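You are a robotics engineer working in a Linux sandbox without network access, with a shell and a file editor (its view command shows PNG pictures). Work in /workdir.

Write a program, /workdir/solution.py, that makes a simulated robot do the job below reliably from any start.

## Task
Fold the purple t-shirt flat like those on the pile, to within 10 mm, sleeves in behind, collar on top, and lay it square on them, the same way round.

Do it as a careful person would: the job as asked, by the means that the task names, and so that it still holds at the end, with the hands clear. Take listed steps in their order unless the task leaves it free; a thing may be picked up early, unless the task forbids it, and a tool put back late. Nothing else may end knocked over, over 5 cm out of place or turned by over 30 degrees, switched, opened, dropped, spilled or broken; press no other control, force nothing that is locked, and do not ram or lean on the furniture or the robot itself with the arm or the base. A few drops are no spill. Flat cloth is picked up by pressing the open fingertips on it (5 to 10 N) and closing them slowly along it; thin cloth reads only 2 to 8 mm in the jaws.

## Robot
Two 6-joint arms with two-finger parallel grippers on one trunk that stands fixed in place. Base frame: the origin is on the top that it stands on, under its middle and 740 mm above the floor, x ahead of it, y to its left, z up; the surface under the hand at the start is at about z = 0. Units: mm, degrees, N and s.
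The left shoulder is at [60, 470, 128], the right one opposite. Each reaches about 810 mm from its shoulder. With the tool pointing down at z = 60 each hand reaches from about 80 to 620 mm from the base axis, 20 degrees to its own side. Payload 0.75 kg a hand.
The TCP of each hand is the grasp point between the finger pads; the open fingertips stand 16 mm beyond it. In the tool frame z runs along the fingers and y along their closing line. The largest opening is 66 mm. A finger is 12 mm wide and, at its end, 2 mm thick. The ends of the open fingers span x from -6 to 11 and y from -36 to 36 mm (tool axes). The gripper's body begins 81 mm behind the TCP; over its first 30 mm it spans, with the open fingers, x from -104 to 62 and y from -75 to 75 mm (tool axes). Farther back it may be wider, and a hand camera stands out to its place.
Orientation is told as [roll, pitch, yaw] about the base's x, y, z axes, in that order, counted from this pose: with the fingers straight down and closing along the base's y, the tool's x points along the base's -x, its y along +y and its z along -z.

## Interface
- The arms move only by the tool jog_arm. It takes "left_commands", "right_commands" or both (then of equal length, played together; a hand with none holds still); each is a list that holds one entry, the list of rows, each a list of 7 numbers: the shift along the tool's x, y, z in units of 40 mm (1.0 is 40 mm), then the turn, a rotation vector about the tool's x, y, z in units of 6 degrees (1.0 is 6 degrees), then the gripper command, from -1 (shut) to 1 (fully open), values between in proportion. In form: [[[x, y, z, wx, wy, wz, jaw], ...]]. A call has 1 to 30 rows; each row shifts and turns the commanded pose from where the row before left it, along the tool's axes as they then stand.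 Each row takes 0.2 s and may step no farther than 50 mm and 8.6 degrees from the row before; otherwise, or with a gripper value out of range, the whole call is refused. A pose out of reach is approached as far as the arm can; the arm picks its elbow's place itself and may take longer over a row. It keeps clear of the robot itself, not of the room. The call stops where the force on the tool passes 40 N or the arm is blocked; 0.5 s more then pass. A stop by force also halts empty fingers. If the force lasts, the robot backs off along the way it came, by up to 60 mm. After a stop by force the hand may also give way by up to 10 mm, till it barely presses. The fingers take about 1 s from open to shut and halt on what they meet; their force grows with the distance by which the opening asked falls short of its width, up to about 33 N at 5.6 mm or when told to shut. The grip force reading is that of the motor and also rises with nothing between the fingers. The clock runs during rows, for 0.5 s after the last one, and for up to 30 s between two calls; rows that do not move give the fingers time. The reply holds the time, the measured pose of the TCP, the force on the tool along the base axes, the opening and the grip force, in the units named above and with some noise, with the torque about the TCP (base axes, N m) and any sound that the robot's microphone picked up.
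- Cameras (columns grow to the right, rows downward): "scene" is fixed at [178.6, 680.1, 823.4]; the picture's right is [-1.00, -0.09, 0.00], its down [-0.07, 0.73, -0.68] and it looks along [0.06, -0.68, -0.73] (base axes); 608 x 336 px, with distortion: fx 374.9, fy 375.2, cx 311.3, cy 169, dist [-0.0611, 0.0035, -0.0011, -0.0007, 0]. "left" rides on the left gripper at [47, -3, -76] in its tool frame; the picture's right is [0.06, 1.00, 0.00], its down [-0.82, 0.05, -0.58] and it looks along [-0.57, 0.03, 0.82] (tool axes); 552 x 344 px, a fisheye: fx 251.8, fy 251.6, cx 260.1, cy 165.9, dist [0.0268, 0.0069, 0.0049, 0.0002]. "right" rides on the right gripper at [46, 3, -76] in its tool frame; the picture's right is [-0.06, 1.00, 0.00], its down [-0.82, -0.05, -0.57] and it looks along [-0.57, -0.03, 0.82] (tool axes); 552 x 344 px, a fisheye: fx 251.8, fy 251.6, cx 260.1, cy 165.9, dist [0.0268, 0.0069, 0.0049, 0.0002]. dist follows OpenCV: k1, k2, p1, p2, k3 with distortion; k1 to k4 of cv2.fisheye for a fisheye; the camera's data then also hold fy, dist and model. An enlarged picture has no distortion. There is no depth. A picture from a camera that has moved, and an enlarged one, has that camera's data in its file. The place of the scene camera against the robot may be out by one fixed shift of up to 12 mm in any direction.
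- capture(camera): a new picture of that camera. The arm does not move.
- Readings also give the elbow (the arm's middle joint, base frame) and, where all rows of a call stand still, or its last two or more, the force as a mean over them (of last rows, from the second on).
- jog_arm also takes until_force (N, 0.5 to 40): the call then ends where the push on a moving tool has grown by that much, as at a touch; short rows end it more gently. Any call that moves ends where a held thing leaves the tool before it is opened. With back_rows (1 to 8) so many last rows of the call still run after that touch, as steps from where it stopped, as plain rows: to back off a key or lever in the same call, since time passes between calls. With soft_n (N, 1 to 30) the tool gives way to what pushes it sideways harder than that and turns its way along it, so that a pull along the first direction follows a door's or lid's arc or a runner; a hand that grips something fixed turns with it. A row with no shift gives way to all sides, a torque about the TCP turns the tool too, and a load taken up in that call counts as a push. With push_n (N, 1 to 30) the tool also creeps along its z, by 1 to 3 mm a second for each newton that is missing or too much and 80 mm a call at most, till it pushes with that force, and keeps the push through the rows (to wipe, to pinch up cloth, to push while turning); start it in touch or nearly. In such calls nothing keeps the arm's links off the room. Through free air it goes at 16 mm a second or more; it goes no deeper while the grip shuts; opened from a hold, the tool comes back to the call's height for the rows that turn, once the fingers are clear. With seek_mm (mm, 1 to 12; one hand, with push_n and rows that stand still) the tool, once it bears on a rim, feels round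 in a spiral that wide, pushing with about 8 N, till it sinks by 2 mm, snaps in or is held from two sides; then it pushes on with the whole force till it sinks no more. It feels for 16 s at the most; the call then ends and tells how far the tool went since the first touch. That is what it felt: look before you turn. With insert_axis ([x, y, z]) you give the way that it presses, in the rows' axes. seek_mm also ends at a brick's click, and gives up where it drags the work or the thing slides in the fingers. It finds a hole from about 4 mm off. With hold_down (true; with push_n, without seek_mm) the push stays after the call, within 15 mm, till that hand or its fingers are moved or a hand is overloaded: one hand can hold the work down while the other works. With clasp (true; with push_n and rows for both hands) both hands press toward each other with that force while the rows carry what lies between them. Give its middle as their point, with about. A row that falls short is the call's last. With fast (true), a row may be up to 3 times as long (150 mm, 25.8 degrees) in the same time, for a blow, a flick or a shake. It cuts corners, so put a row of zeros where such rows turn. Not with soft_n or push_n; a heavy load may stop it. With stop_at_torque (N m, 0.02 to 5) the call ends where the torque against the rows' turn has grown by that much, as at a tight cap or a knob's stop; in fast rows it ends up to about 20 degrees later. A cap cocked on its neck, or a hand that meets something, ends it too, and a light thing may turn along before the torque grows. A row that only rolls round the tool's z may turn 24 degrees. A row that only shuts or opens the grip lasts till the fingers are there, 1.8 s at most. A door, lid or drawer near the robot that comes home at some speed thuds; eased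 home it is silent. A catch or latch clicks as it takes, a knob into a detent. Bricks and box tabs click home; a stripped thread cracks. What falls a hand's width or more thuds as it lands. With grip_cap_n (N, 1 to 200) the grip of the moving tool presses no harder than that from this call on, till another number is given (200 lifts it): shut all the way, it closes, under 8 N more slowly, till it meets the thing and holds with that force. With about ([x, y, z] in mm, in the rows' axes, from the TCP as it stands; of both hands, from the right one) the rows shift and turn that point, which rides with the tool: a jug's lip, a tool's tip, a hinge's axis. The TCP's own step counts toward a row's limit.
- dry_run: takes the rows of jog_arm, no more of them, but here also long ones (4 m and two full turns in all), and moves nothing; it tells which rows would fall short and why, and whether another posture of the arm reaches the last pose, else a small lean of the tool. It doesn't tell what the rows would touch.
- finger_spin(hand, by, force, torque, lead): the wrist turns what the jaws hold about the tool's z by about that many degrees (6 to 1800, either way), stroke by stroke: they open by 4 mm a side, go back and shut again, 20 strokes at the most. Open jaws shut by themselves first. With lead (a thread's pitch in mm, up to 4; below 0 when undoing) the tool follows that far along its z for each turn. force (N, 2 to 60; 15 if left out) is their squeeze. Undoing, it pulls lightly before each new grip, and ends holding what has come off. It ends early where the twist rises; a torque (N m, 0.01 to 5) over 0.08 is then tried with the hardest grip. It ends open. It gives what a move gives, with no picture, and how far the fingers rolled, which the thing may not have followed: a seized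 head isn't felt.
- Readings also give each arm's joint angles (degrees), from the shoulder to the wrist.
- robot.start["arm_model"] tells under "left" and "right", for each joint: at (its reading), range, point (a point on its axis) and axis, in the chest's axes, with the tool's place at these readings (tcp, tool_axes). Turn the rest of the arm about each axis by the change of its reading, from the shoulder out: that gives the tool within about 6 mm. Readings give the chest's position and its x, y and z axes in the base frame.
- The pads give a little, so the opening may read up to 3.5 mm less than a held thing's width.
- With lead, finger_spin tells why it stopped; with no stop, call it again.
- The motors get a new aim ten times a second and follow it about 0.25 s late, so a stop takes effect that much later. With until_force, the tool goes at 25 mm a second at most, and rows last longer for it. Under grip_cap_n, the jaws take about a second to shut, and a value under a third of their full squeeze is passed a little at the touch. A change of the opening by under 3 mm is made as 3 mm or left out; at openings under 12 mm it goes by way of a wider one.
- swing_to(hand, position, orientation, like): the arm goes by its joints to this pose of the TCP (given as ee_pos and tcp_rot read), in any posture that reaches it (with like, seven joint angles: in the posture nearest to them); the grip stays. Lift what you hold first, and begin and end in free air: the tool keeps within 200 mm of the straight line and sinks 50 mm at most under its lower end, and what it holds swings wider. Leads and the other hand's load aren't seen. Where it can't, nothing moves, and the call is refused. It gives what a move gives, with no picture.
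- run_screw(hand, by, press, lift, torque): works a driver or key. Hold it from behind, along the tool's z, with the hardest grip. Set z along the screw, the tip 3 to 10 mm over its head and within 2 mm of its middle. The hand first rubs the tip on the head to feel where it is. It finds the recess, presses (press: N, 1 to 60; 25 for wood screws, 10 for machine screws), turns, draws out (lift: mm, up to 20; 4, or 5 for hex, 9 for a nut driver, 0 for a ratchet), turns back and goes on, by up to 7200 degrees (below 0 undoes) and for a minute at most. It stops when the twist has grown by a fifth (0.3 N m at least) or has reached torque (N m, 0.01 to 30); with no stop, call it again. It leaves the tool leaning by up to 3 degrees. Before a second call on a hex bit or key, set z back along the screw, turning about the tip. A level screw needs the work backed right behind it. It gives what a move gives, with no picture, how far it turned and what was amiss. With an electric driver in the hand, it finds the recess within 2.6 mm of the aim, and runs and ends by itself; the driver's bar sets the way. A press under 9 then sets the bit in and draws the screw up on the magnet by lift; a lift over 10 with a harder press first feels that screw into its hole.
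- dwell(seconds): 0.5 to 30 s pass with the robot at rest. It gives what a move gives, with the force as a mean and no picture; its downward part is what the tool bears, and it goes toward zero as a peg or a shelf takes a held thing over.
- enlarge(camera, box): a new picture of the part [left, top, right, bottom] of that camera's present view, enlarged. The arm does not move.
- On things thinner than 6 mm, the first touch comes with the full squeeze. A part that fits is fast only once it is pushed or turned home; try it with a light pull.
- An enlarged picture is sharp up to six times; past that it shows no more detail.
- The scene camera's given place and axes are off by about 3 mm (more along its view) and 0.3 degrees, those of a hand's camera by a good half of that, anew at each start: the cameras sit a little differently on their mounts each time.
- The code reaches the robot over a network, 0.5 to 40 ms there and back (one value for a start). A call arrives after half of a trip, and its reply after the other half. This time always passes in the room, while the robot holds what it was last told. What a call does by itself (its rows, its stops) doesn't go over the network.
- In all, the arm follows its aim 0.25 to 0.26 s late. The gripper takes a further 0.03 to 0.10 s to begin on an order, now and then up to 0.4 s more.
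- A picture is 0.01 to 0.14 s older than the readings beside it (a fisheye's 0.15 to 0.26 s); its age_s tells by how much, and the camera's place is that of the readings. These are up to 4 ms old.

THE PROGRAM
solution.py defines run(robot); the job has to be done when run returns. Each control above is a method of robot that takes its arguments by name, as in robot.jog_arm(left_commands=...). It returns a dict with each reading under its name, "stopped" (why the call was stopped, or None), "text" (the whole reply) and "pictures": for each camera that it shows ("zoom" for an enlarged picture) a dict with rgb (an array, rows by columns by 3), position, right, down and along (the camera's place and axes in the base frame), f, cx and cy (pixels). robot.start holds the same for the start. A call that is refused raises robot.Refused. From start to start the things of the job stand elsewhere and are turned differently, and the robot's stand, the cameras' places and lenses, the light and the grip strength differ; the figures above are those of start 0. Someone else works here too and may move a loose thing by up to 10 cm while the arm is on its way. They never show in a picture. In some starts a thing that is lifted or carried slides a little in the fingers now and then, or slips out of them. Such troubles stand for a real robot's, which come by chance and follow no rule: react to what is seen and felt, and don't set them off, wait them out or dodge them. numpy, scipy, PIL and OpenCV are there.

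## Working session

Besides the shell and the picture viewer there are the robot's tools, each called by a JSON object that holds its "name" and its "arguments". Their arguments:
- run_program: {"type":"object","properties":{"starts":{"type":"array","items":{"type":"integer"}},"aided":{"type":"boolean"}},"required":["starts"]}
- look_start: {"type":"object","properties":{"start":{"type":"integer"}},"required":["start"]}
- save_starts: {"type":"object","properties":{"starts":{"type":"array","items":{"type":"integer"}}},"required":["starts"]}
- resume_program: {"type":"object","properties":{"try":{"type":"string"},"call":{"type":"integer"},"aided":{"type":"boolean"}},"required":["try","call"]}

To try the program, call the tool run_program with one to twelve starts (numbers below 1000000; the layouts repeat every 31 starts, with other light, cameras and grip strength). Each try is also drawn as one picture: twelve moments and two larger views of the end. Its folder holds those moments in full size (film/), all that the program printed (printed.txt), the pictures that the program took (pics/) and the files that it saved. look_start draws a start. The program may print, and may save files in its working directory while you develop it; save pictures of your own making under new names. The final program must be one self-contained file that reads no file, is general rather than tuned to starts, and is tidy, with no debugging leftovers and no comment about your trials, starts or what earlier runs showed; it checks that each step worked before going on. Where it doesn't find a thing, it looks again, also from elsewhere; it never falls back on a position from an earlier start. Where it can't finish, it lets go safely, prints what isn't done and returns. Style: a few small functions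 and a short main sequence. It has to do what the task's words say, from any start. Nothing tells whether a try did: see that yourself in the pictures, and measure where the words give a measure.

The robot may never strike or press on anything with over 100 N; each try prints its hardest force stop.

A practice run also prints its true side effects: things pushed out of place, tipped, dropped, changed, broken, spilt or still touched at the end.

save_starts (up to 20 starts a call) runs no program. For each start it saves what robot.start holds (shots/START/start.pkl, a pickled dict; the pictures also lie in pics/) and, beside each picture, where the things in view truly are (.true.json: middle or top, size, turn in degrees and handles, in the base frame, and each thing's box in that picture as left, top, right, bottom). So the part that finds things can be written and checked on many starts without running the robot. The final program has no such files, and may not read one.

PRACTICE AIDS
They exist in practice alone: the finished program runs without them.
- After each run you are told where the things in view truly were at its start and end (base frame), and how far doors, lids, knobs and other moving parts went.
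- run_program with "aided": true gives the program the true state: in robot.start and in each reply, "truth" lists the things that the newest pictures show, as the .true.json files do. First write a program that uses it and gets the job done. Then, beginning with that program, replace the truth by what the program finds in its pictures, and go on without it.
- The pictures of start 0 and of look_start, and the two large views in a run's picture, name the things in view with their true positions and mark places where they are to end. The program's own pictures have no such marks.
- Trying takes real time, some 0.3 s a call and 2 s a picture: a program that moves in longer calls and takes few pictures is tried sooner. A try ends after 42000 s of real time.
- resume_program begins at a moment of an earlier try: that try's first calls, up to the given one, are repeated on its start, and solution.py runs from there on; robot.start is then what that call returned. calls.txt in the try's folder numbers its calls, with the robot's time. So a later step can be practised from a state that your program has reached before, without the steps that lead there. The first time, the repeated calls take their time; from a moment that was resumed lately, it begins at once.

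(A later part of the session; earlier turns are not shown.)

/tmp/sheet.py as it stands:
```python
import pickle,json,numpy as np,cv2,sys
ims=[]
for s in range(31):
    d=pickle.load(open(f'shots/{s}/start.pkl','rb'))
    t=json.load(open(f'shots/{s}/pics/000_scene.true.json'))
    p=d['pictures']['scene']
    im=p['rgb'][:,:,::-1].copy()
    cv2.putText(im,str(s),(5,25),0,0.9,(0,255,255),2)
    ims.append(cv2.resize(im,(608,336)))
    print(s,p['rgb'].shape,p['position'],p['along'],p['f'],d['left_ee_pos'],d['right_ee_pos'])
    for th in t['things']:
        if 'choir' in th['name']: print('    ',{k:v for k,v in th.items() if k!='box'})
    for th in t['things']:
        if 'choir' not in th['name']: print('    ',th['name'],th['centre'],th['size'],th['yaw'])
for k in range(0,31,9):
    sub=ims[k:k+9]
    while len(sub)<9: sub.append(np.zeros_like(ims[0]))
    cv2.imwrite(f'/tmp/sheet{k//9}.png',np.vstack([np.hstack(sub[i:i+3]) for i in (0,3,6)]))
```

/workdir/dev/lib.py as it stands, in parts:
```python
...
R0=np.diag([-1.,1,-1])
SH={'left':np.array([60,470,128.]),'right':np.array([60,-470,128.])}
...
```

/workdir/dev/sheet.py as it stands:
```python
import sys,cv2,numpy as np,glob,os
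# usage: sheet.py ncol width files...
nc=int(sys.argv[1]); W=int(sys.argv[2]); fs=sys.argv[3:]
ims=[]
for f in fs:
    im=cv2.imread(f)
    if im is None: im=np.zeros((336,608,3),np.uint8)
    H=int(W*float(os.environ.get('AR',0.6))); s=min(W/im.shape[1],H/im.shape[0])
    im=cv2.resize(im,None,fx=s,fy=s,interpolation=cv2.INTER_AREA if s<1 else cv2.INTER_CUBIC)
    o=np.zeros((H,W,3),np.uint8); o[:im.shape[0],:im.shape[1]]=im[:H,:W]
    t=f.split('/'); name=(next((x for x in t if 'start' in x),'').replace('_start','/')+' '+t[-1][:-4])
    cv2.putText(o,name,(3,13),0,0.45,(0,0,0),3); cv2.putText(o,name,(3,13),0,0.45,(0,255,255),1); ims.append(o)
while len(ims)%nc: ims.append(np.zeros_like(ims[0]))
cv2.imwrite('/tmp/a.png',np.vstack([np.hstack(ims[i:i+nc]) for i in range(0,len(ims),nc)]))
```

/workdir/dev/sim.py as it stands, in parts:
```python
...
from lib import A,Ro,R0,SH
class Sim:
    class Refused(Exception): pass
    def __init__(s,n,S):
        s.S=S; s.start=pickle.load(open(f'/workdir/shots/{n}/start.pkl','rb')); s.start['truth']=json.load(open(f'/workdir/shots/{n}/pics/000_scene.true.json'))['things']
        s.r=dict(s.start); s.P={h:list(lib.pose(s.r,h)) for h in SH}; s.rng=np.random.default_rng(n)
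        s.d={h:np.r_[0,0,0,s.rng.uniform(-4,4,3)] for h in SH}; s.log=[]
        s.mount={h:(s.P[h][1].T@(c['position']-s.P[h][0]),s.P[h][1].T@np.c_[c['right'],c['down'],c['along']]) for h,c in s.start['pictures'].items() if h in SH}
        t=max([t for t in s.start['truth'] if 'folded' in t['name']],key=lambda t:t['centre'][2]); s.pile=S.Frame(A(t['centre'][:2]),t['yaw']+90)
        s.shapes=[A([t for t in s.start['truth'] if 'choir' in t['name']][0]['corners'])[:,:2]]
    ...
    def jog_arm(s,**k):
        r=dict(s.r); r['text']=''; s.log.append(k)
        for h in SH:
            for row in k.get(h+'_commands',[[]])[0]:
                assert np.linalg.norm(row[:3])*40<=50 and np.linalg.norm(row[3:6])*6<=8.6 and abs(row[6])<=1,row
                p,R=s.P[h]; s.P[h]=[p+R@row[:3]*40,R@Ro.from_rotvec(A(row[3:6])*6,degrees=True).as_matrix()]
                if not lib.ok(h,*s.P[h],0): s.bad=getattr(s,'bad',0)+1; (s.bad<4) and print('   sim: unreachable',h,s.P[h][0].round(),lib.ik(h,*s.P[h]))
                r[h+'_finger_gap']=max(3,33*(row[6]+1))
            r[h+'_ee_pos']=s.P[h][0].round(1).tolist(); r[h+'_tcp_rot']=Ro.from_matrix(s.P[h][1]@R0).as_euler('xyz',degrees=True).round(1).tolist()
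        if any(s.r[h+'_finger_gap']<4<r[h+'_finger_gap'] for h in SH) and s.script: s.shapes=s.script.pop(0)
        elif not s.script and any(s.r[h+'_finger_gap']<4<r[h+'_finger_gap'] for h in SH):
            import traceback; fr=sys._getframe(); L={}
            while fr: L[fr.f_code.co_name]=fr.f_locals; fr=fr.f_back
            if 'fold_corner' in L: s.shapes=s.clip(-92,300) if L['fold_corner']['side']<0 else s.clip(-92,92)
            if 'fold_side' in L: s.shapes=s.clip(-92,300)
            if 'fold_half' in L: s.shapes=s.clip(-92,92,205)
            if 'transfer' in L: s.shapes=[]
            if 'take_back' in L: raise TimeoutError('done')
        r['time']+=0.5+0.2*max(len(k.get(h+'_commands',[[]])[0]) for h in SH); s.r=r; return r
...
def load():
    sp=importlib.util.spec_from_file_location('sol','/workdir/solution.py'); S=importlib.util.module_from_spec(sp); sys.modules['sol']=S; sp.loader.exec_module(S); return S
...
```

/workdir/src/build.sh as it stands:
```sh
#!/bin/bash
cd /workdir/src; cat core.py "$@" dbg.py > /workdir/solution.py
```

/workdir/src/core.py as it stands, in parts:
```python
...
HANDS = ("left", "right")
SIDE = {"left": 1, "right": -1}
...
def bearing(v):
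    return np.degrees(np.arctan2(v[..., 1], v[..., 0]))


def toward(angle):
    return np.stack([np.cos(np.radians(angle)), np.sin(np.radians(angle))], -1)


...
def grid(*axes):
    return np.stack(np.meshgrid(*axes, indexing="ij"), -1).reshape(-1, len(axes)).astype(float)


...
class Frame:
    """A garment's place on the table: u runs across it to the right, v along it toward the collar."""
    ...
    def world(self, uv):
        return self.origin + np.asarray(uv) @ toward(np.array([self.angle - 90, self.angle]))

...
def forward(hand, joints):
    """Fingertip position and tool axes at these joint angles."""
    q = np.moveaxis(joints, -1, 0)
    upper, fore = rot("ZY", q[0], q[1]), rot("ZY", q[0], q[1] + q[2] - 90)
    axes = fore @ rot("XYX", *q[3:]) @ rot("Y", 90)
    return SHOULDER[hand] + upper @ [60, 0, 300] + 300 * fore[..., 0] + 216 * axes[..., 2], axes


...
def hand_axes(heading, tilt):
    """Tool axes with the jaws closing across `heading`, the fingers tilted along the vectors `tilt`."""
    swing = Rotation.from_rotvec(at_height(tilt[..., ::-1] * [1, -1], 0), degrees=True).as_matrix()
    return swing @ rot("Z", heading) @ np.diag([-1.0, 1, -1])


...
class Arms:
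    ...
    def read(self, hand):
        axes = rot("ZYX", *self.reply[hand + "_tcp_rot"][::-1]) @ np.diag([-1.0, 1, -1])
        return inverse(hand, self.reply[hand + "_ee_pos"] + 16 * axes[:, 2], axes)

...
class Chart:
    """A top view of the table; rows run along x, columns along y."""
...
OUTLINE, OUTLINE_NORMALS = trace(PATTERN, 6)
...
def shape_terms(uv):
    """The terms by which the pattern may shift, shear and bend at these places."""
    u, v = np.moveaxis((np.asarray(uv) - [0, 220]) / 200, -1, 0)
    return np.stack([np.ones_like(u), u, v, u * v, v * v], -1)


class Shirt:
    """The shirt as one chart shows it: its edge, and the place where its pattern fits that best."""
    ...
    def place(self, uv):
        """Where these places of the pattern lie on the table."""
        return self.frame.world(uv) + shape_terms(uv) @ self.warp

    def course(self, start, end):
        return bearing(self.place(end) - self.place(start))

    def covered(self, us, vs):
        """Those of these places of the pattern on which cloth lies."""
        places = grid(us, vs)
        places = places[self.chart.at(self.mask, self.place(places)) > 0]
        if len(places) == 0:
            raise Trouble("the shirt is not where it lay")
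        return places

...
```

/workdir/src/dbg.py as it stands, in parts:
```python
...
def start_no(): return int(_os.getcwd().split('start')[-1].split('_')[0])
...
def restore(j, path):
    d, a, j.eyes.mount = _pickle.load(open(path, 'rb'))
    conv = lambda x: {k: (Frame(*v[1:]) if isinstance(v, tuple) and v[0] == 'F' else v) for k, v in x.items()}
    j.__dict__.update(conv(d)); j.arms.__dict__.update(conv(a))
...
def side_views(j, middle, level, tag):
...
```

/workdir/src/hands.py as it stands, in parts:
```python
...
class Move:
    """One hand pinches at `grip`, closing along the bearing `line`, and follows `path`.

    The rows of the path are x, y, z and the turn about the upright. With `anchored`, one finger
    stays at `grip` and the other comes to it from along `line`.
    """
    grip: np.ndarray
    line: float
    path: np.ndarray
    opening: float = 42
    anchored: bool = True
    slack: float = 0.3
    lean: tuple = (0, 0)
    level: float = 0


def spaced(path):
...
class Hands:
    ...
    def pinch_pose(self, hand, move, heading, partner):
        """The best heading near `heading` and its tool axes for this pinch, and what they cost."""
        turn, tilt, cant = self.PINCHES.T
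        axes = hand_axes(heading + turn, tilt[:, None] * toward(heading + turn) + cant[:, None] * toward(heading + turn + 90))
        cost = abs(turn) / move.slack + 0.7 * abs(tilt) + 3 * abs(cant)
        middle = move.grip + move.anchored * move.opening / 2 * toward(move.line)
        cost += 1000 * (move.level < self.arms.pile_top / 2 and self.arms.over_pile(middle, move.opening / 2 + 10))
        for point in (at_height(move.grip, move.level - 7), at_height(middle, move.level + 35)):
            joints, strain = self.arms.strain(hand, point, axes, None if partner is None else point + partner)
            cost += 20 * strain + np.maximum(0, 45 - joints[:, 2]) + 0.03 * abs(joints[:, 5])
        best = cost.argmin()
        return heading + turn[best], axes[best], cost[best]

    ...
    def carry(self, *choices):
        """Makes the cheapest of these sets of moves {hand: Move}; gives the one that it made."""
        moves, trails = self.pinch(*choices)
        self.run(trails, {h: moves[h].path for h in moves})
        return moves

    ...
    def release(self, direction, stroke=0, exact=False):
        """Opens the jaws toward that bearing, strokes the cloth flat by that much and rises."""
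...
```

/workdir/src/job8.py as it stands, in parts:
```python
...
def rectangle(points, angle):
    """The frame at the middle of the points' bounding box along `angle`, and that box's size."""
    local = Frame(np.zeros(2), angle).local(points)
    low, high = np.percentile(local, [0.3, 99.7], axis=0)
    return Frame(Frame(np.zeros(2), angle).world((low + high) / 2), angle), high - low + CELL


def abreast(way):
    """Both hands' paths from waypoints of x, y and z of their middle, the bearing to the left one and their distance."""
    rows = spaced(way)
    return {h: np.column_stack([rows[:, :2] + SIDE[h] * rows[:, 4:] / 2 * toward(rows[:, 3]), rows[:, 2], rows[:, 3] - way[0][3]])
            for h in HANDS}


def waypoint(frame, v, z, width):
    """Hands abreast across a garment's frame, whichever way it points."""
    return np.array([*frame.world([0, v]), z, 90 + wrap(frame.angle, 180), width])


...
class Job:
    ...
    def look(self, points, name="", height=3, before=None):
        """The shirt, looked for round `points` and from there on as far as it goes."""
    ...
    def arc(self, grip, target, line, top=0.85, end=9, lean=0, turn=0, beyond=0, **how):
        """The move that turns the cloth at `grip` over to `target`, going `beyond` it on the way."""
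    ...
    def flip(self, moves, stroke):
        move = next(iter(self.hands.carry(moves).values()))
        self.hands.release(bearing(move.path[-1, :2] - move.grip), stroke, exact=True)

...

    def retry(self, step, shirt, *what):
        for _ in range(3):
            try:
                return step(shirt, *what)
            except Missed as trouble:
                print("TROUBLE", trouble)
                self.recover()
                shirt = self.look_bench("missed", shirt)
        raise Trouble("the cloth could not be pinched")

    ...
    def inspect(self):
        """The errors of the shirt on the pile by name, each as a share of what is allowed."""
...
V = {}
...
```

```bash
cd /workdir/src; python - <<'EOF'
s=open('job8.py').read()
new='''    def fold_down(self, shirt):
        """Both hands lay the shoulders on the hem, which turns the chest face up."""
        top, bottom = (shirt.covered(np.arange(-130, 131), [v])[[0, -1], 0] for v in (380, 25))
        moves = {}
        for hand in HANDS:
            u, goal = SIDE[hand] * (np.ptp(top) / 2 - V["uin"]) + np.array([top.mean(), bottom.mean()])
            start = shirt.covered([u], np.arange(330, 470))[-1, 1] - V["din"]
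            end = shirt.covered(bottom.mean() + np.arange(-40, 41, 10), np.arange(-30, 100))[:, 1].min() + 435 - start - V["over"]
            moves[hand] = self.arc(shirt.place([u, start]), shirt.place([goal, end]), shirt.course([0, 300], [0, 425]),
                                   0.85, 22, 28, opening=V["din"] + 14, slack=0.5, level=2)
        self.flip(moves, V["dstroke"])
        package = self.look(shirt.place(grid([-130, 0, 130], [-40, 110, 260])), "half", 12, shirt)
        package.frame, package.warp = shirt.frame, shirt.warp
        return package

    def carry_over(self, shirt, turn_over=False):
        """Both hands take the folded shirt by its collar end and lay it on the pile."""
        frame, size = rectangle(shirt.points, shirt.course([0, 215], [0, 425 * turn_over]))
        local = frame.local(shirt.points)
        low, high = np.percentile(local[local[:, 1] > size[1] / 2 - 70, 0], [1, 99])
        frame, width = Frame(frame.world([(low + high) / 2, 0]), frame.angle), high - low - 2 * V["tuin"]
        grip = np.mean([local[abs(local[:, 0] - (low + high + side * width) / 2) < 8, 1].max() for side in (-1, 1)]) - V["tin"]
        print("package", frame, size, low, high, grip)  # DBG
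        pile, top, length = self.arms.pile, self.arms.pile_top, grip + size[1] / 2
        way = ((-30, length + 30), (-25, length - 5), (10, length - 25), (70, length - 70), (length - 60, 70), (length - 25, 38), (length, V["tz"]))
        paths = abreast([waypoint(frame, grip, 0, width), waypoint(frame, 25, length - 50, width), waypoint(frame, 0, top + length + 35, width)]
                        + [waypoint(pile, a - size[1] / 2, top + z, width + V["twide"]) for a, z in way])
        grips = abreast([waypoint(frame, grip, 0, width)] * 2)
        self.hands.carry({h: Move(grips[h][0, :2], frame.angle, paths[h], opening=V["tin"] + 14, slack=0.5, level=5, cant=V["cant"],
                                  lean=-V["tlean"] * toward(pile.angle)) for h in HANDS})
        self.hands.release(pile.angle, V["tstroke"], exact=True)

    def retry('''
s=s.replace("    def retry(",new,1)
s=s[:s.index("V = {}")]
open('job9.py','w').write(s+"V = {}\n")
h=open('hands.py').read()
h=h.replace("    level: float = 0\n","    level: float = 0\n    cant: float = 0\n")
h=h.replace("""        axes = hand_axes(heading + turn, tilt[:, None] * toward(heading + turn) + cant[:, None] * toward(heading + turn + 90))
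""","""        cants = cant[:, None] * toward(heading + turn + 90) - move.cant * toward(move.line + turn)
        axes = hand_axes(heading + turn, tilt[:, None] * toward(heading + turn) + cants)
""")
open('hands.py','w').write(h)
EOF
cat >> dbg.py <<'EOF'
def resumed(robot, run, chart):
    """a Job and the Shirt as they were at that chart of that try"""
    import glob
    n = start_no(); c = _pickle.load(open(glob.glob(f'/workdir/runs/{run}_start{n}/c{chart}_*.pkl')[0], 'rb'))
    now = robot.start; robot.start = robot.robot.start if False else dict(now, pictures=_pickle.load(open(f"/workdir/shots/{n}/start.pkl", "rb"))["pictures"])
    j = Job(robot); restore(j, f"/workdir/runs/{run}_start{n}/s{c['call']}.state")
    line = c['lines'][0]; k = np.linalg.lstsq(np.c_[np.ones(len(line)), OUTLINE], line, rcond=None)[0]
    class B: frame = Frame(k[0], float(bearing(k[2])))
    B.warp = np.linalg.lstsq(shape_terms(OUTLINE), line - B.frame.world(OUTLINE), rcond=None)[0]
    shirt = Shirt(Chart(c['corner'], c['rgb'], c['seen']), B); shirt.frame, shirt.warp = B.frame, B.warp
    return j, shirt
EOF
cat > x2.py <<'EOF'


def job(robot):
    V.update(uin=16, din=26, over=0, dstroke=10, tuin=20, tin=38, cant=7, tz=20, twide=4, tlean=20, tstroke=10)
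    print(V)
    j, shirt = resumed(robot, "018", "13")
    shirt = j.retry(j.fold_down, shirt)
    side_views(j, shirt.points.mean(0), 10, "side")
    j.retry(j.carry_over, shirt)
    print("ERRORS", {k: round(float(v), 2) for k, v in j.inspect().items()})
    side_views(j, j.arms.pile.origin, j.arms.pile_top + 10, "side")
EOF
./build.sh hands.py job9.py x2.py; cd ../dev; cat > dry.py <<'EOF'
"""dry.py START RUN CHART: run the resumed experiment on the kinematic stand-in"""
import sys,os,pickle,glob,numpy as np,sim,lib
from lib import A,Ro,R0,SH
n,run,ch=int(sys.argv[1]),sys.argv[2],sys.argv[3]
os.system(f'rm -rf /tmp/m_start{n}'); os.makedirs(f'/tmp/m_start{n}'); os.chdir(f'/tmp/m_start{n}')
os.environ['FLAT']='1'; S=sim.load(); m=sim.Sim(n,S); m.shapes=m.clip(-92,92)
c=pickle.load(open(glob.glob(f'/workdir/runs/{run}_start{n}/c{ch}_*.pkl')[0],'rb')); d,a,_=pickle.load(open(f"/workdir/runs/{run}_start{n}/s{c['call']}.state",'rb'))
for h in SH:
    t,R=S.forward(h,a['command'][h]); m.P[h]=[t-16*R[:,2],R]; m.d[h]=a['offset'][h]
m.start=dict(m.jog_arm(),truth=m.start['truth']); m.start['pictures']=m.r['pictures']; S.run(m)
EOF
sed -i "s/            if 'transfer' in L: s.shapes=\[\]/            if 'fold_down' in L: s.shapes=[A(s.clip(-92,92)[0]*0+S_clip(s,0,222))]\n            if 'transfer' in L or 'carry_over' in L: s.shapes=[]/" sim.py
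sed -i "s/^class Sim:/S_clip=lambda s,a,b:s.S.Frame(A([505.,110]),161).world(np.c_[s.S.PATTERN[:,0].clip(-92,92),s.S.PATTERN[:,1].clip(a,b)])\nclass Sim:/" sim.py
python dry.py 12 018 13; grep -v "^#.*take<" /tmp/m_start12/log.txt | cut -c1-260 | tail -40
```

```text
Sat Jan  2 10:21:56 2027
{'uin': 16, 'din': 26, 'over': 0, 'dstroke': 10, 'tuin': 20, 'tin': 38, 'cant': 7, 'tz': 20, 'twide': 4, 'tlean': 20, 'tstroke': 10}
touch 142 {'left': (array([160., 281.]), 166, array([507., 211.,  29.,   0.]), array([-24.,  32.,  80., -17.,  62., -93.])), 'right': (array([118., 157.]), 166, array([496.,  90.,  29.,   0.]), array([ 48.,  54.,  49.,  23.,  38., -41.]))}
#1 touch<pinch<carry<flip t=7.0 dt=6.5 real=0 | l p=[189, 342, 178] F=[0, 0, 0] gap=41.625 | r p=[135, 77, 171] F=[0, 0, 1] gap=39.375 
#2 touch<pinch<carry<flip t=8.7 dt=1.7 real=0 | l p=[155, 290, 52] F=[0, 0, 0] gap=40.0 | r p=[99, 153, 48] F=[0, 0, 1] gap=40.0 
#3 touch<pinch<carry<flip t=9.8 dt=1.1 real=0 | l p=[154, 289, 20] F=[0, 0, 0] gap=40.0 | r p=[99, 153, 16] F=[0, 0, 1] gap=40.0 
lag {'left': array([-0.1, -0. , -0. ]), 'right': array([-0., -0.,  0.])}
#4 pinch<carry<flip<fold_down t=11.9 dt=2.1 real=0 | l p=[171, 279, 13] F=[0, 0, 0] gap=3 | r p=[118, 148, 4] F=[0, 0, 1] gap=3 
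   snap pinch left 5
   snap pinch right 6
#7 carry<flip<fold_down t=15.0 dt=3.1 real=0 | l p=[514, 207, 41] F=[0, 0, 0] gap=3 | r p=[492, 78, 36] F=[0, 0, 1] gap=3 
   snap held left 8
   snap held right 9
#10 rise<release<flip<fold_down t=17.3 dt=2.3 real=0 | l p=[536, 201, 168] F=[0, 0, 0] gap=30.0 | r p=[514, 73, 158] F=[0, 0, 1] gap=30.0 
== chart 01_half after call 12 {'centre': [107.0, 166.0, 30.0], 'top_z': 78.0, 'own_corners': [[80.0, 190.0, 2.0], [111.0, 240.0, 2.0], [79.0, 213.0, 23.0], [139.0, 153.0, 1.0]], 'lies_open': 0.21, 'neck': [163.0, 211.0, 3.0]}
shirt 1 [514.3 172.9] angle 163 shear -2 area 39564.0 neck 0.00 sh 0.00 0.00 hem 0.58 sides 1.00 0.00 all 0.26 sleeves 0.00 0.00 False
package Frame(origin=array([392.9, 140.9]), angle=np.float64(-8.386210716929309)) [206.5 237.1] -76.66319390442408 102.46801148621056 71.48084510640501
touch 113 {'left': (array([474., 199.]), -8, array([ 291., -163.,   82.,   32.]), array([ -62.,   47.,   50.,  -31.,   53., -164.])), 'right': (array([454.,  62.]), -8, array([ 349., -294.,   82.,   32.]), array([ 27.,  11., 103.,   7.,  81.,  91.]))}
#13 touch<pinch<carry<carry_over t=25.3 dt=3.9 real=0 | l p=[509, 188, 51] F=[0, 0, 0] gap=52.0 | r p=[480, 46, 48] F=[0, 0, 1] gap=52.0 
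#14 touch<pinch<carry<carry_over t=26.4 dt=1.1 real=0 | l p=[509, 188, 18] F=[0, 0, 0] gap=52.0 | r p=[480, 46, 16] F=[0, 0, 1] gap=52.0 
lag {'left': array([-0. ,  0.1, -0.1]), 'right': array([ 0. , -0. ,  0.1])}
#15 pinch<carry<carry_over<retry t=28.5 dt=2.1 real=0 | l p=[483, 193, 9] F=[0, 0, 0] gap=3 | r p=[454, 50, 3] F=[0, 0, 1] gap=3 
   snap pinch left 16
   snap pinch right 17
#18 carry<carry_over<retry t=35.0 dt=6.5 real=0 | l p=[272, -170, 101] F=[0, 0, 0] gap=3 | r p=[338, -306, 110] F=[0, 0, 1] gap=3 
#19 carry<carry_over<retry t=35.7 dt=0.7 real=0 | l p=[289, -164, 92] F=[0, 0, 0] gap=3 | r p=[355, -298, 96] F=[0, 0, 1] gap=3 
   snap held left 20
   snap held right 21
#22 rise<release<carry_over<retry t=38.0 dt=2.3 real=0 | l p=[311, -151, 213] F=[0, 0, 0] gap=30.0 | r p=[377, -288, 221] F=[0, 0, 1] gap=30.0 
== chart 02_end after call 39 {'centre': [107.0, 166.0, 30.0], 'top_z': 78.0, 'own_corners': [[80.0, 190.0, 2.0], [111.0, 240.0, 2.0], [79.0, 213.0, 23.0], [139.0, 153.0, 1.0]], 'lies_open': 0.21, 'neck': [163.0, 211.0, 3.0]}
JUDGE size [189.2 229. ] off [1.3 0.3] fill 0.970 print [[1.0, -5.0, -2.0], [4.0, -1.0, 2.0], [5.0, -3.0, -0.0]]
ERRORS {'width': 0.27, 'length': 0.44, 'place': 0.16, 'squareness': 0.27, 'height': 0.0, 'collar': 0.0, 'turn': 0.15}
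#40 side_views<<module> t=72.8 dt=6.5 real=0 | r p=[324, -473, 253] F=[0, 0, 1] gap=66.0 
#41 side_views<<module> t=74.3 dt=1.5 real=0 | r p=[324, -473, 120] F=[0, 0, 1] gap=66.0 
   snap side right 42
#43 side_views<<module> t=76.6 dt=2.3 real=0 | r p=[324, -473, 120] F=[0, 0, 1] gap=66.0 
   snap side right 44
#45 side_views<<module> t=77.7 dt=1.1 real=0 | r p=[324, -473, 253] F=[0, 0, 1] gap=66.0 
END Sat Jan  2 10:21:58 2027
```

{"name": "resume_program", "arguments": {"try": "018_start12", "call": 219, "aided": true}}

```text
start 12: the program ran to its end; ended at 444 s after 31 calls; force stops 0; side effects: choir tee is still touched; picture: runs/019_start12/film.png
truly, at the start (base frame, mm): purple choir t-shirt middle [107.0, 166.0, 30.0], its own corners (two of the hem, then the upper outer ends) [[80.0, 190.0, 2.0], [111.0, 240.0, 2.0], [79.0, 213.0, 23.0], [139.0, 153.0, 1.0]], the middle of its top edge [163.0, 211.0, 3.0], 21% lying open; music book middle [557.0, -403.0, 24.0], turned -1.0 degrees; music book middle [558.0, -403.0, 8.0], turned -1.0 degrees; folded purple t-shirt middle [257.0, -259.0, 52.0], turned -67.0 degrees; folded purple t-shirt middle [256.0, -263.0, 31.0], turned -66.0 degrees; folded purple t-shirt middle [264.0, -264.0, 10.0], turned -69.0 degrees; stock box middle [630.0, 500.0, 28.0], turned -95.0 degrees
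truly, at the end (base frame, mm): purple choir t-shirt middle [332.0, 188.0, 19.0], its own corners (two of the hem, then the upper outer ends) [[539.0, 170.0, 17.0], [522.0, 155.0, 14.0], [277.0, 236.0, 36.0], [261.0, 164.0, 28.0]], the middle of its top edge [197.0, 231.0, 62.0], 40% lying open; folded purple t-shirt middle [257.0, -259.0, 52.0], turned -67.0 degrees; folded purple t-shirt middle [256.0, -263.0, 31.0], turned -66.0 degrees; folded purple t-shirt middle [264.0, -264.0, 10.0], turned -69.0 degrees; stock box middle [630.0, 500.0, 28.0], turned -95.0 degrees
```

```bash
cd /workdir; grep -v "^#.*take<" runs/019_start12/log.txt | cut -c1-260 | tail -42
```

```text
#14 touch<pinch<carry<flip t=413.8 dt=1.9 real=7 | l p=[166, 282, 20] F=[0, 0, 3] gap=41.6 | r p=[108, 155, 20] F=[0, -4, 6] gap=38.8
lag {'left': array([ 0.4,  1.3, -0.6]), 'right': array([1.6, 2.6, 4.8])}
#15 pinch<carry<flip<fold_down t=416.0 dt=2.2 real=13 | l p=[181, 272, 18] F=[-6, 7, 25] gap=7.0 | r p=[125, 156, 19] F=[-1, 4, 10] gap=0.0
   snap pinch left 16
   snap pinch right 17
TROUBLE the pinch caught nothing
#18 recover<retry t=419.8 dt=3.8 real=17 | l p=[298, 514, 305] F=[-2, -1, -4] gap=66.1
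#19 recover<retry t=425.4 dt=5.6 real=10 | r p=[288, -517, 308] F=[2, 0, 2] gap=65.8
== chart 02_missed after call 25 {'centre': [321.0, 182.0, 9.0], 'top_z': 36.0, 'own_corners': [[538.0, 169.0, 17.0], [522.0, 155.0, 14.0], [252.0, 236.0, 20.0], [235.0, 164.0, 25.0]], 'lies_open': 0.48, 'neck': [129.0, 212.0, 2.0]}
shirt 3 [524.3 132.8] angle 169 shear 1 area 68068.0 neck 0.93 sh 0.00 0.25 hem 0.51 sides 0.00 0.00 all 0.21 sleeves 0.00 0.00 False
touch 136 {'left': (array([178., 281.]), 165, array([497., 213.,  29.,   0.]), array([-23.,  36.,  74., -19.,  72., -92.])), 'right': (array([133., 161.]), 165, array([488.,  95.,  29.,   0.]), array([ 49.,  53.,  50.,  22.,  37., -39.]))}
#26 touch<pinch<carry<flip t=438.2 dt=5.3 real=3 | l p=[171, 287, 60] F=[0, 0, 1] gap=38.8 | r p=[112, 150, 42] F=[0, 0, 2] gap=41.6
#27 touch<pinch<carry<flip t=439.5 dt=1.3 real=4 | l p=[171, 287, 18] F=[0, -2, 6] gap=38.8 | r p=[115, 159, 20] F=[0, -2, 6] gap=41.6
lag {'left': array([ 0.7, -0.9, -1. ]), 'right': array([1.5, 2.4, 5.3])}
#28 pinch<carry<flip<fold_down t=442.2 dt=2.7 real=20 | l p=[190, 274, 17] F=[-6, 7, 26] gap=3.5 | r p=[130, 161, 20] F=[-2, 0, 10] gap=5.6
   snap pinch left 29
   snap pinch right 30
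#31 carry<flip<fold_down t=444.1 dt=1.9 real=12 | l p=[260, 267, 125] F=[1, -3, 1] gap=3.1 | r p=[227, 132, 110] F=[0, 3, 1] gap=0.0 stopped in row 4 (right hand): the held thing left the tool; the commanded pose is now the measured one
Traceback (most recent call last):
  File "solution.py", line 1223, in run
    try: job(SPY)
         ~~~^^^^^
  File "solution.py", line 1179, in job
    shirt = j.retry(j.fold_down, shirt)
  File "solution.py", line 1105, in retry
    return step(shirt, *what)
  File "solution.py", line 1080, in fold_down
    self.flip(moves, V["dstroke"])
    ~~~~~~~~~^^^^^^^^^^^^^^^^^^^^^
  File "solution.py", line 1013, in flip
    move = next(iter(self.hands.carry(moves).values()))
                     ~~~~~~~~~~~~~~~~^^^^^^^
  File "solution.py", line 659, in carry
    self.run(trails, {h: moves[h].path for h in moves})
    ~~~~~~~~^^^^^^^^^^^^^^^^^^^^^^^^^^^^^^^^^^^^^^^^^^^
  File "solution.py", line 670, in run
    self.arms.play()
    ~~~~~~~~~~~~~~^^
  File "solution.py", line 194, in play
    raise Trouble(self.reply["stopped"] or "a pose was out of reach")
<run_path>.Trouble: stopped in row 4 (right hand): the held thing left the tool; the commanded pose is now the measured one
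END Sat Jan  2 10:41:41 2027
```

View /workdir/runs/019_start12/film.png

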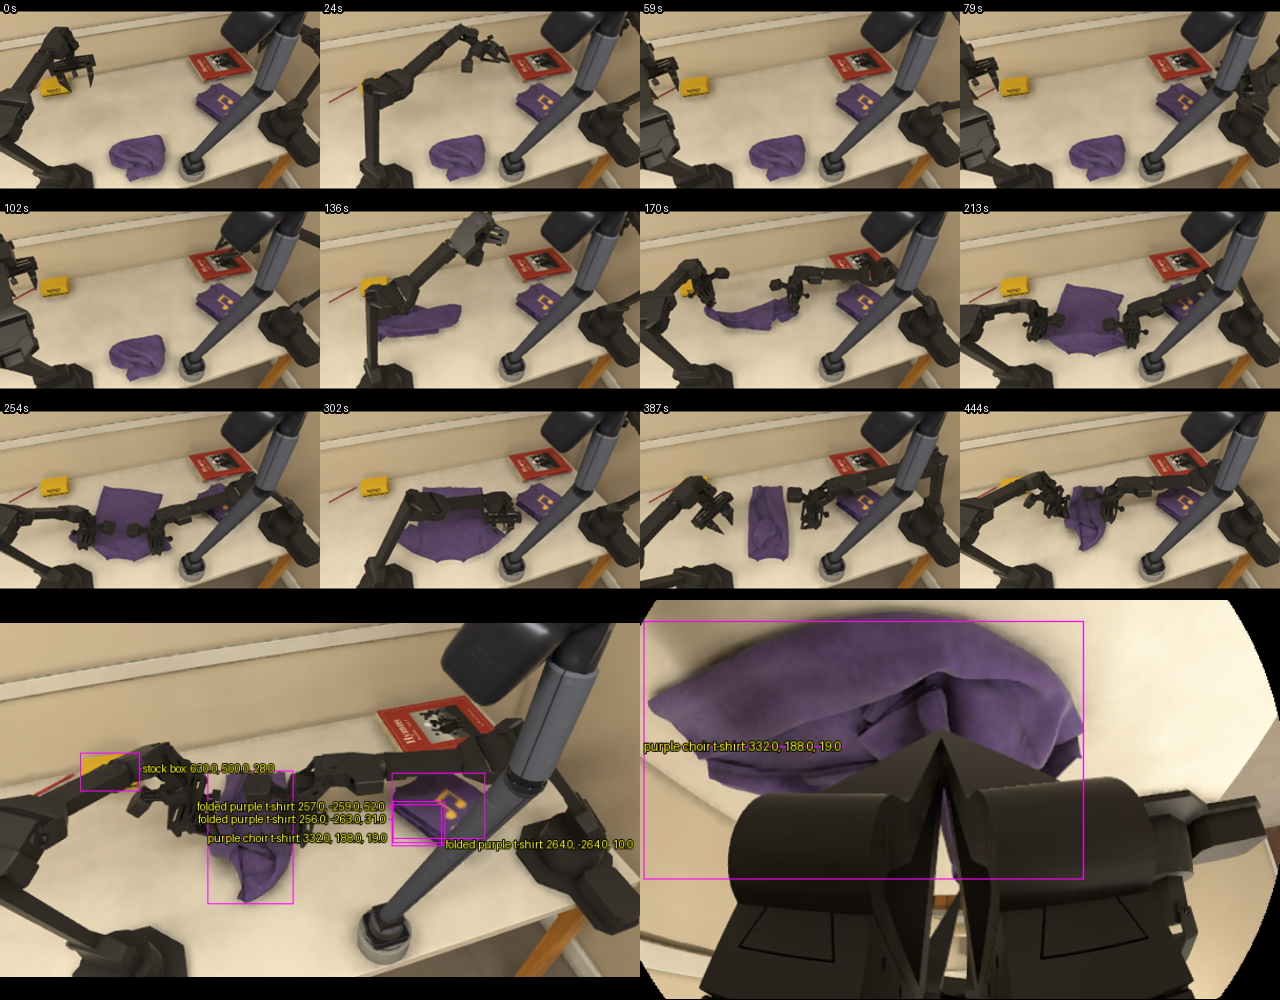

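```bash
cd /workdir; grep -v "^#.*take<" runs/019_start12/log.txt | cut -c1-260 | head -22; ls runs/019_start12/pics; cd dev; python sheet.py 4 460 $(ls ../runs/019_start12/pics/*.png | grep -v 000_); cp /tmp/a.png /tmp/b.png; python charts.py 019 2 3 50,330,70,370 018/12:13_ 12:missed
```

```text
Sat Jan  2 10:39:04 2027
{'uin': 16, 'din': 26, 'over': 0, 'dstroke': 10, 'tuin': 20, 'tin': 38, 'cant': 7, 'tz': 20, 'twide': 4, 'tlean': 20, 'tstroke': 10}
touch 142 {'left': (array([160., 281.]), 166, array([507., 211.,  29.,   0.]), array([-24.,  32.,  80., -17.,  62., -93.])), 'right': (array([118., 157.]), 166, array([496.,  90.,  29.,   0.]), array([ 48.,  54.,  49.,  23.,  38., -41.]))}
#1 touch<pinch<carry<flip t=386.6 dt=6.9 real=3 | l p=[186, 341, 181] F=[1, -2, 1] gap=42.0 | r p=[137, 74, 161] F=[-1, -6, 0] gap=38.5
#2 touch<pinch<carry<flip t=388.4 dt=1.8 real=1 | l p=[157, 290, 59] F=[0, 0, 2] gap=38.8 | r p=[101, 148, 42] F=[0, 1, 2] gap=38.5
#3 touch<pinch<carry<flip t=389.8 dt=1.4 real=6 | l p=[156, 288, 18] F=[1, 1, 7] gap=38.8 | r p=[99, 156, 20] F=[0, -6, 6] gap=38.8
lag {'left': array([ 1.5, -1.5, -1.8]), 'right': array([0.5, 2.7, 4.8])}
#4 pinch<carry<flip<fold_down t=392.0 dt=2.2 real=15 | l p=[169, 275, 17] F=[-6, 8, 29] gap=5.6 | r p=[114, 157, 20] F=[0, 7, 10] gap=0.0
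   snap pinch left 5
   snap pinch right 6
TROUBLE the pinch caught nothing
#7 recover<retry t=395.7 dt=3.7 real=19 | l p=[300, 515, 304] F=[-2, -2, -4] gap=65.5
#8 recover<retry t=401.3 dt=5.6 real=11 | r p=[289, -516, 307] F=[3, 1, 2] gap=65.8
== chart 01_missed after call 12 {'centre': [319.0, 182.0, 8.0], 'top_z': 30.0, 'own_corners': [[538.0, 169.0, 17.0], [522.0, 155.0, 14.0], [249.0, 234.0, 19.0], [234.0, 164.0, 26.0]], 'lies_open': 0.48, 'neck': [126.0, 214.0, 3.0]}
shirt 2 [526.4 137.8] angle 170 shear 3 area 68892.0 neck 0.80 sh 0.00 0.17 hem 0.47 sides 0.00 0.00 all 0.18 sleeves 0.00 0.00 False
touch 130 {'left': (array([174., 277.]), 166, array([502., 211.,  29.,   0.]), array([-23.,  37.,  72., -19.,  73., -94.])), 'right': (array([126., 157.]), 166, array([492.,  93.,  29.,   0.]), array([ 48.,  54.,  50.,  22.,  37., -41.]))}
#13 touch<pinch<carry<flip t=411.9 dt=5.2 real=2 | l p=[168, 278, 60] F=[0, -1, 2] gap=41.6 | r p=[105, 147, 40] F=[0, 0, 1] gap=41.6
#14 touch<pinch<carry<flip t=413.8 dt=1.9 real=7 | l p=[166, 282, 20] F=[0, 0, 3] gap=41.6 | r p=[108, 155, 20] F=[0, -4, 6] gap=38.8
lag {'left': array([ 0.4,  1.3, -0.6]), 'right': array([1.6, 2.6, 4.8])}
#15 pinch<carry<flip<fold_down t=416.0 dt=2.2 real=13 | l p=[181, 272, 18] F=[-6, 7, 25] gap=7.0 | r p=[125, 156, 19] F=[-1, 4, 10] gap=0.0
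   snap pinch left 16
   snap pinch right 17
253_left.json
253_left.png
259_left.json
259_left.png
260_right.json
260_right.png
264_left.json
264_left.png
266_left.json
266_left.png
271_left.json
271_left.png
272_right.json
272_right.png
276_left.json
276_left.png
278_left.json
278_left.png
280_left.json
280_left.png
285_left.json
285_left.png
286_right.json
286_right.png
```

View /tmp/b.png

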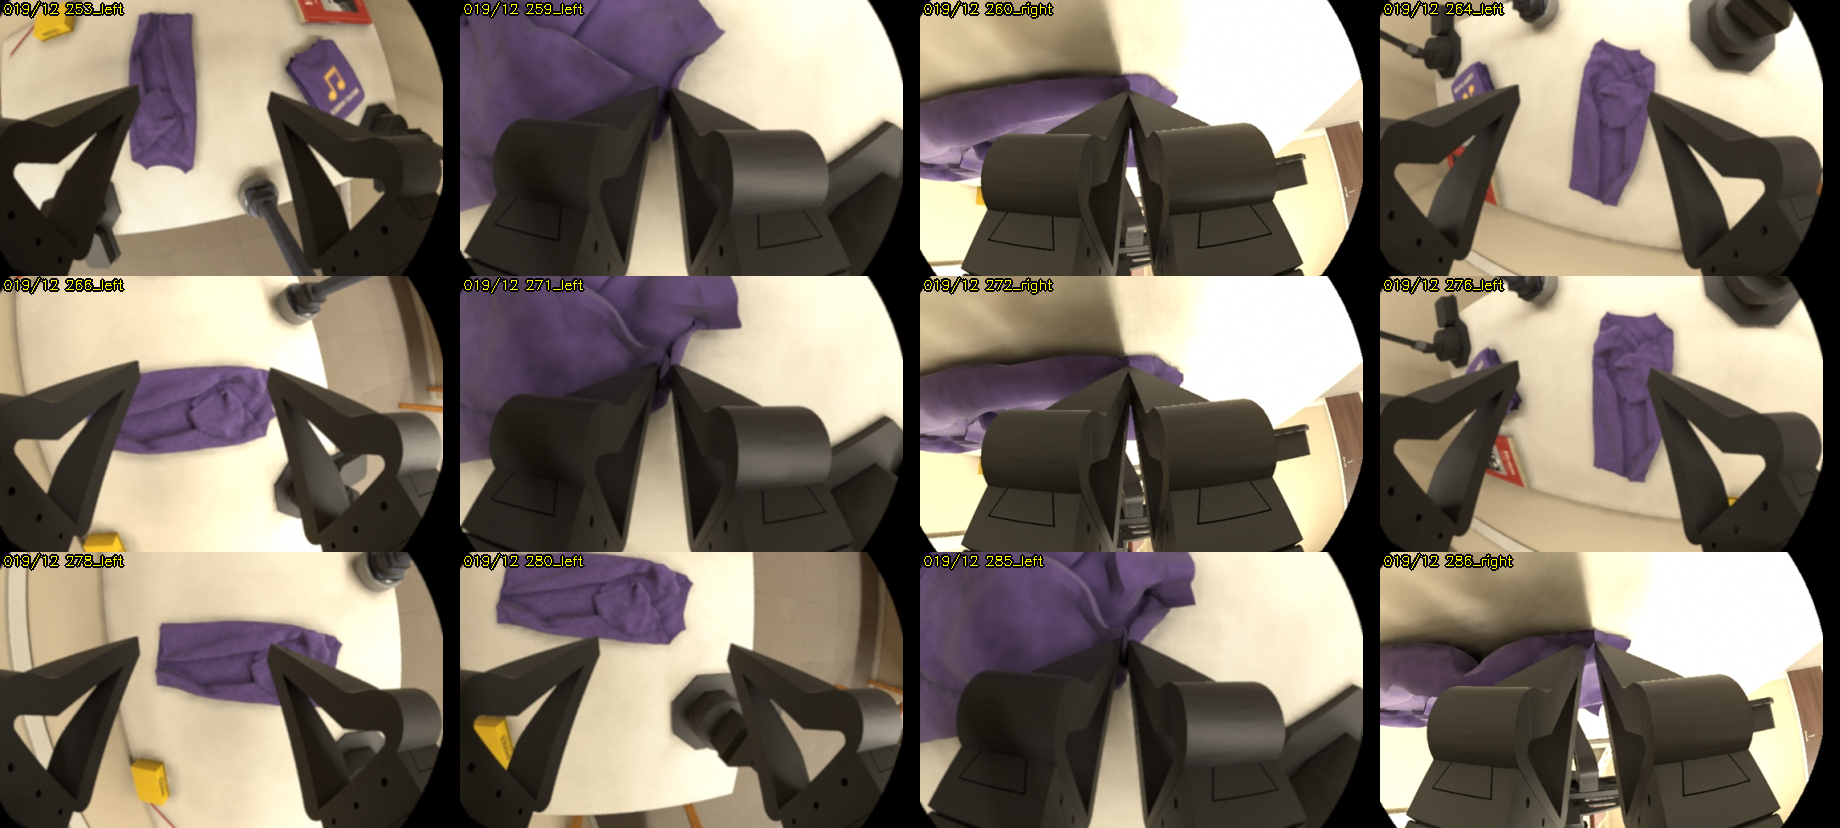

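View /tmp/a.png

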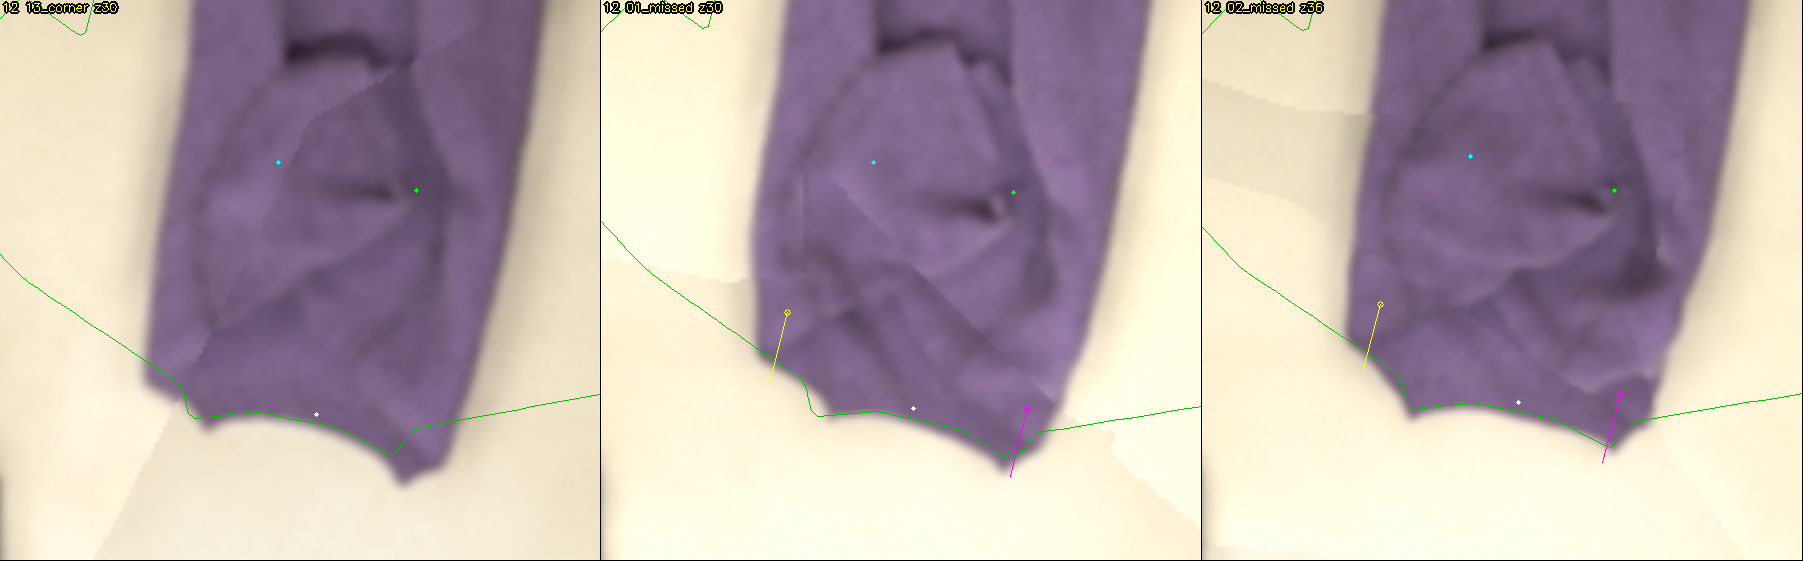

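```bash
cd /workdir/runs; for s in 0 1 3 12 11 26 2 20; do echo "--- $s"; grep -E "^\{|^profile" 018_start$s/log.txt | awk '/^\{/{v=$2; n=0} /^profile/{n++; if(v!~/C/) print v, n, $0}' | sed 's/profile//' | head -4; done
```

```text
--- 0
'A', 1  [[153, 151, 117, 111, 104, 93, 81], [157, 155, 158, 165, 221, 234, 141]]
'A', 2  [[72, 91, 105, 109, 107, 99, 87], [160, 156, 158, 165, 223, 234, 141]]
'A', 3  [[75, 93, 106, 112, 109, 100, 86], [116, 97, 83, 79, 83, 88, 98]]
'A', 4  [[75, 93, 109, 113, 111, 102, 88], [96, 90, 84, 82, 83, 88, 98]]
--- 1
'B', 1  [[167, 150, 126, 107, 92, 82, 73], [160, 160, 156, 156, 220, 221, 149]]
'B', 2  [[68, 66, 67, 62, 61, 61, 65], [159, 160, 157, 157, 221, 218, 147]]
'B', 3  [[53, 59, 62, 69, 71, 69, 67], [180, 157, 139, 120, 103, 92, 83]]
'B', 4  [[54, 57, 58, 64, 68, 70, 71], [76, 82, 82, 91, 89, 88, 80]]
--- 3
'A', 1  [[122, 110, 101, 93, 91, 88, 88], [158, 158, 156, 157, 221, 216, 154]]
'A', 2  [[51, 85, 92, 93, 90, 86, 86], [158, 158, 156, 158, 219, 214, 153]]
'A', 3  [[43, 70, 80, 84, 85, 81, 82], [161, 137, 116, 102, 94, 84, 79]]
'A', 4  [[46, 72, 79, 80, 82, 81, 80], [86, 80, 79, 89, 93, 84, 77]]
--- 12
'A', 1  [[186, 152, 130, 115, 107, 97, 93], [159, 158, 156, 152, 221, 218, 151]]
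'A', 2  [[80, 77, 74, 75, 76, 71, 78], [160, 158, 156, 157, 221, 218, 148]]
'A', 3  [[75, 73, 79, 82, 81, 84, 82], [129, 118, 110, 102, 94, 91, 85]]
'A', 4  [[84, 76, 77, 81, 83, 83, 82], [85, 94, 106, 103, 95, 93, 85]]
--- 11
'A', 1  [[161, 131, 89, 83, 81, 84, 85], [159, 158, 157, 156, 219, 217, 151]]
'A', 2  [[81, 82, 89, 85, 85, 85, 83], [157, 156, 155, 158, 218, 215, 152]]
'A', 3  [[96, 95, 93, 91, 88, 87, 84], [117, 106, 96, 89, 81, 76, 72]]
'A', 4  [[111, 106, 105, 99, 94, 89, 85], [88, 89, 87, 83, 77, 73, 71]]
--- 26
'A', 1  [[148, 109, 96, 90, 86, 87, 83], [159, 156, 158, 160, 222, 212, 155]]
'A', 2  [[80, 91, 100, 96, 92, 88, 83], [157, 157, 156, 160, 221, 209, 155]]
'A', 3  [[89, 98, 103, 97, 91, 88, 80], [126, 113, 101, 93, 89, 87, 84]]
'A', 4  [[91, 102, 106, 99, 93, 87, 81], [72, 79, 93, 94, 90, 84, 82]]
--- 2
'B', 1  [[159, 139, 125, 110, 100, 93, 83], [159, 157, 157, 154, 223, 217, 152]]
'B', 2  [[66, 76, 87, 95, 88, 79, 70], [161, 158, 157, 157, 224, 218, 153]]
'B', 3  [[54, 65, 76, 86, 82, 75, 69], [177, 152, 127, 108, 94, 81, 69]]
'B', 4  [[63, 76, 85, 92, 87, 79, 70], [66, 66, 74, 75, 84, 77, 70]]
--- 20
'B', 1  [[131, 117, 102, 89, 81, 74, 70], [159, 156, 156, 157, 166, 162, 149]]
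'B', 2  [[54, 83, 91, 88, 79, 72, 67], [158, 156, 157, 156, 166, 164, 149]]
'B', 3  [[61, 85, 93, 89, 80, 74, 69], [159, 159, 144, 115, 94, 75, 73]]
'B', 4  [[77, 93, 102, 93, 85, 76, 72], [71, 68, 84, 93, 90, 75, 71]]
```

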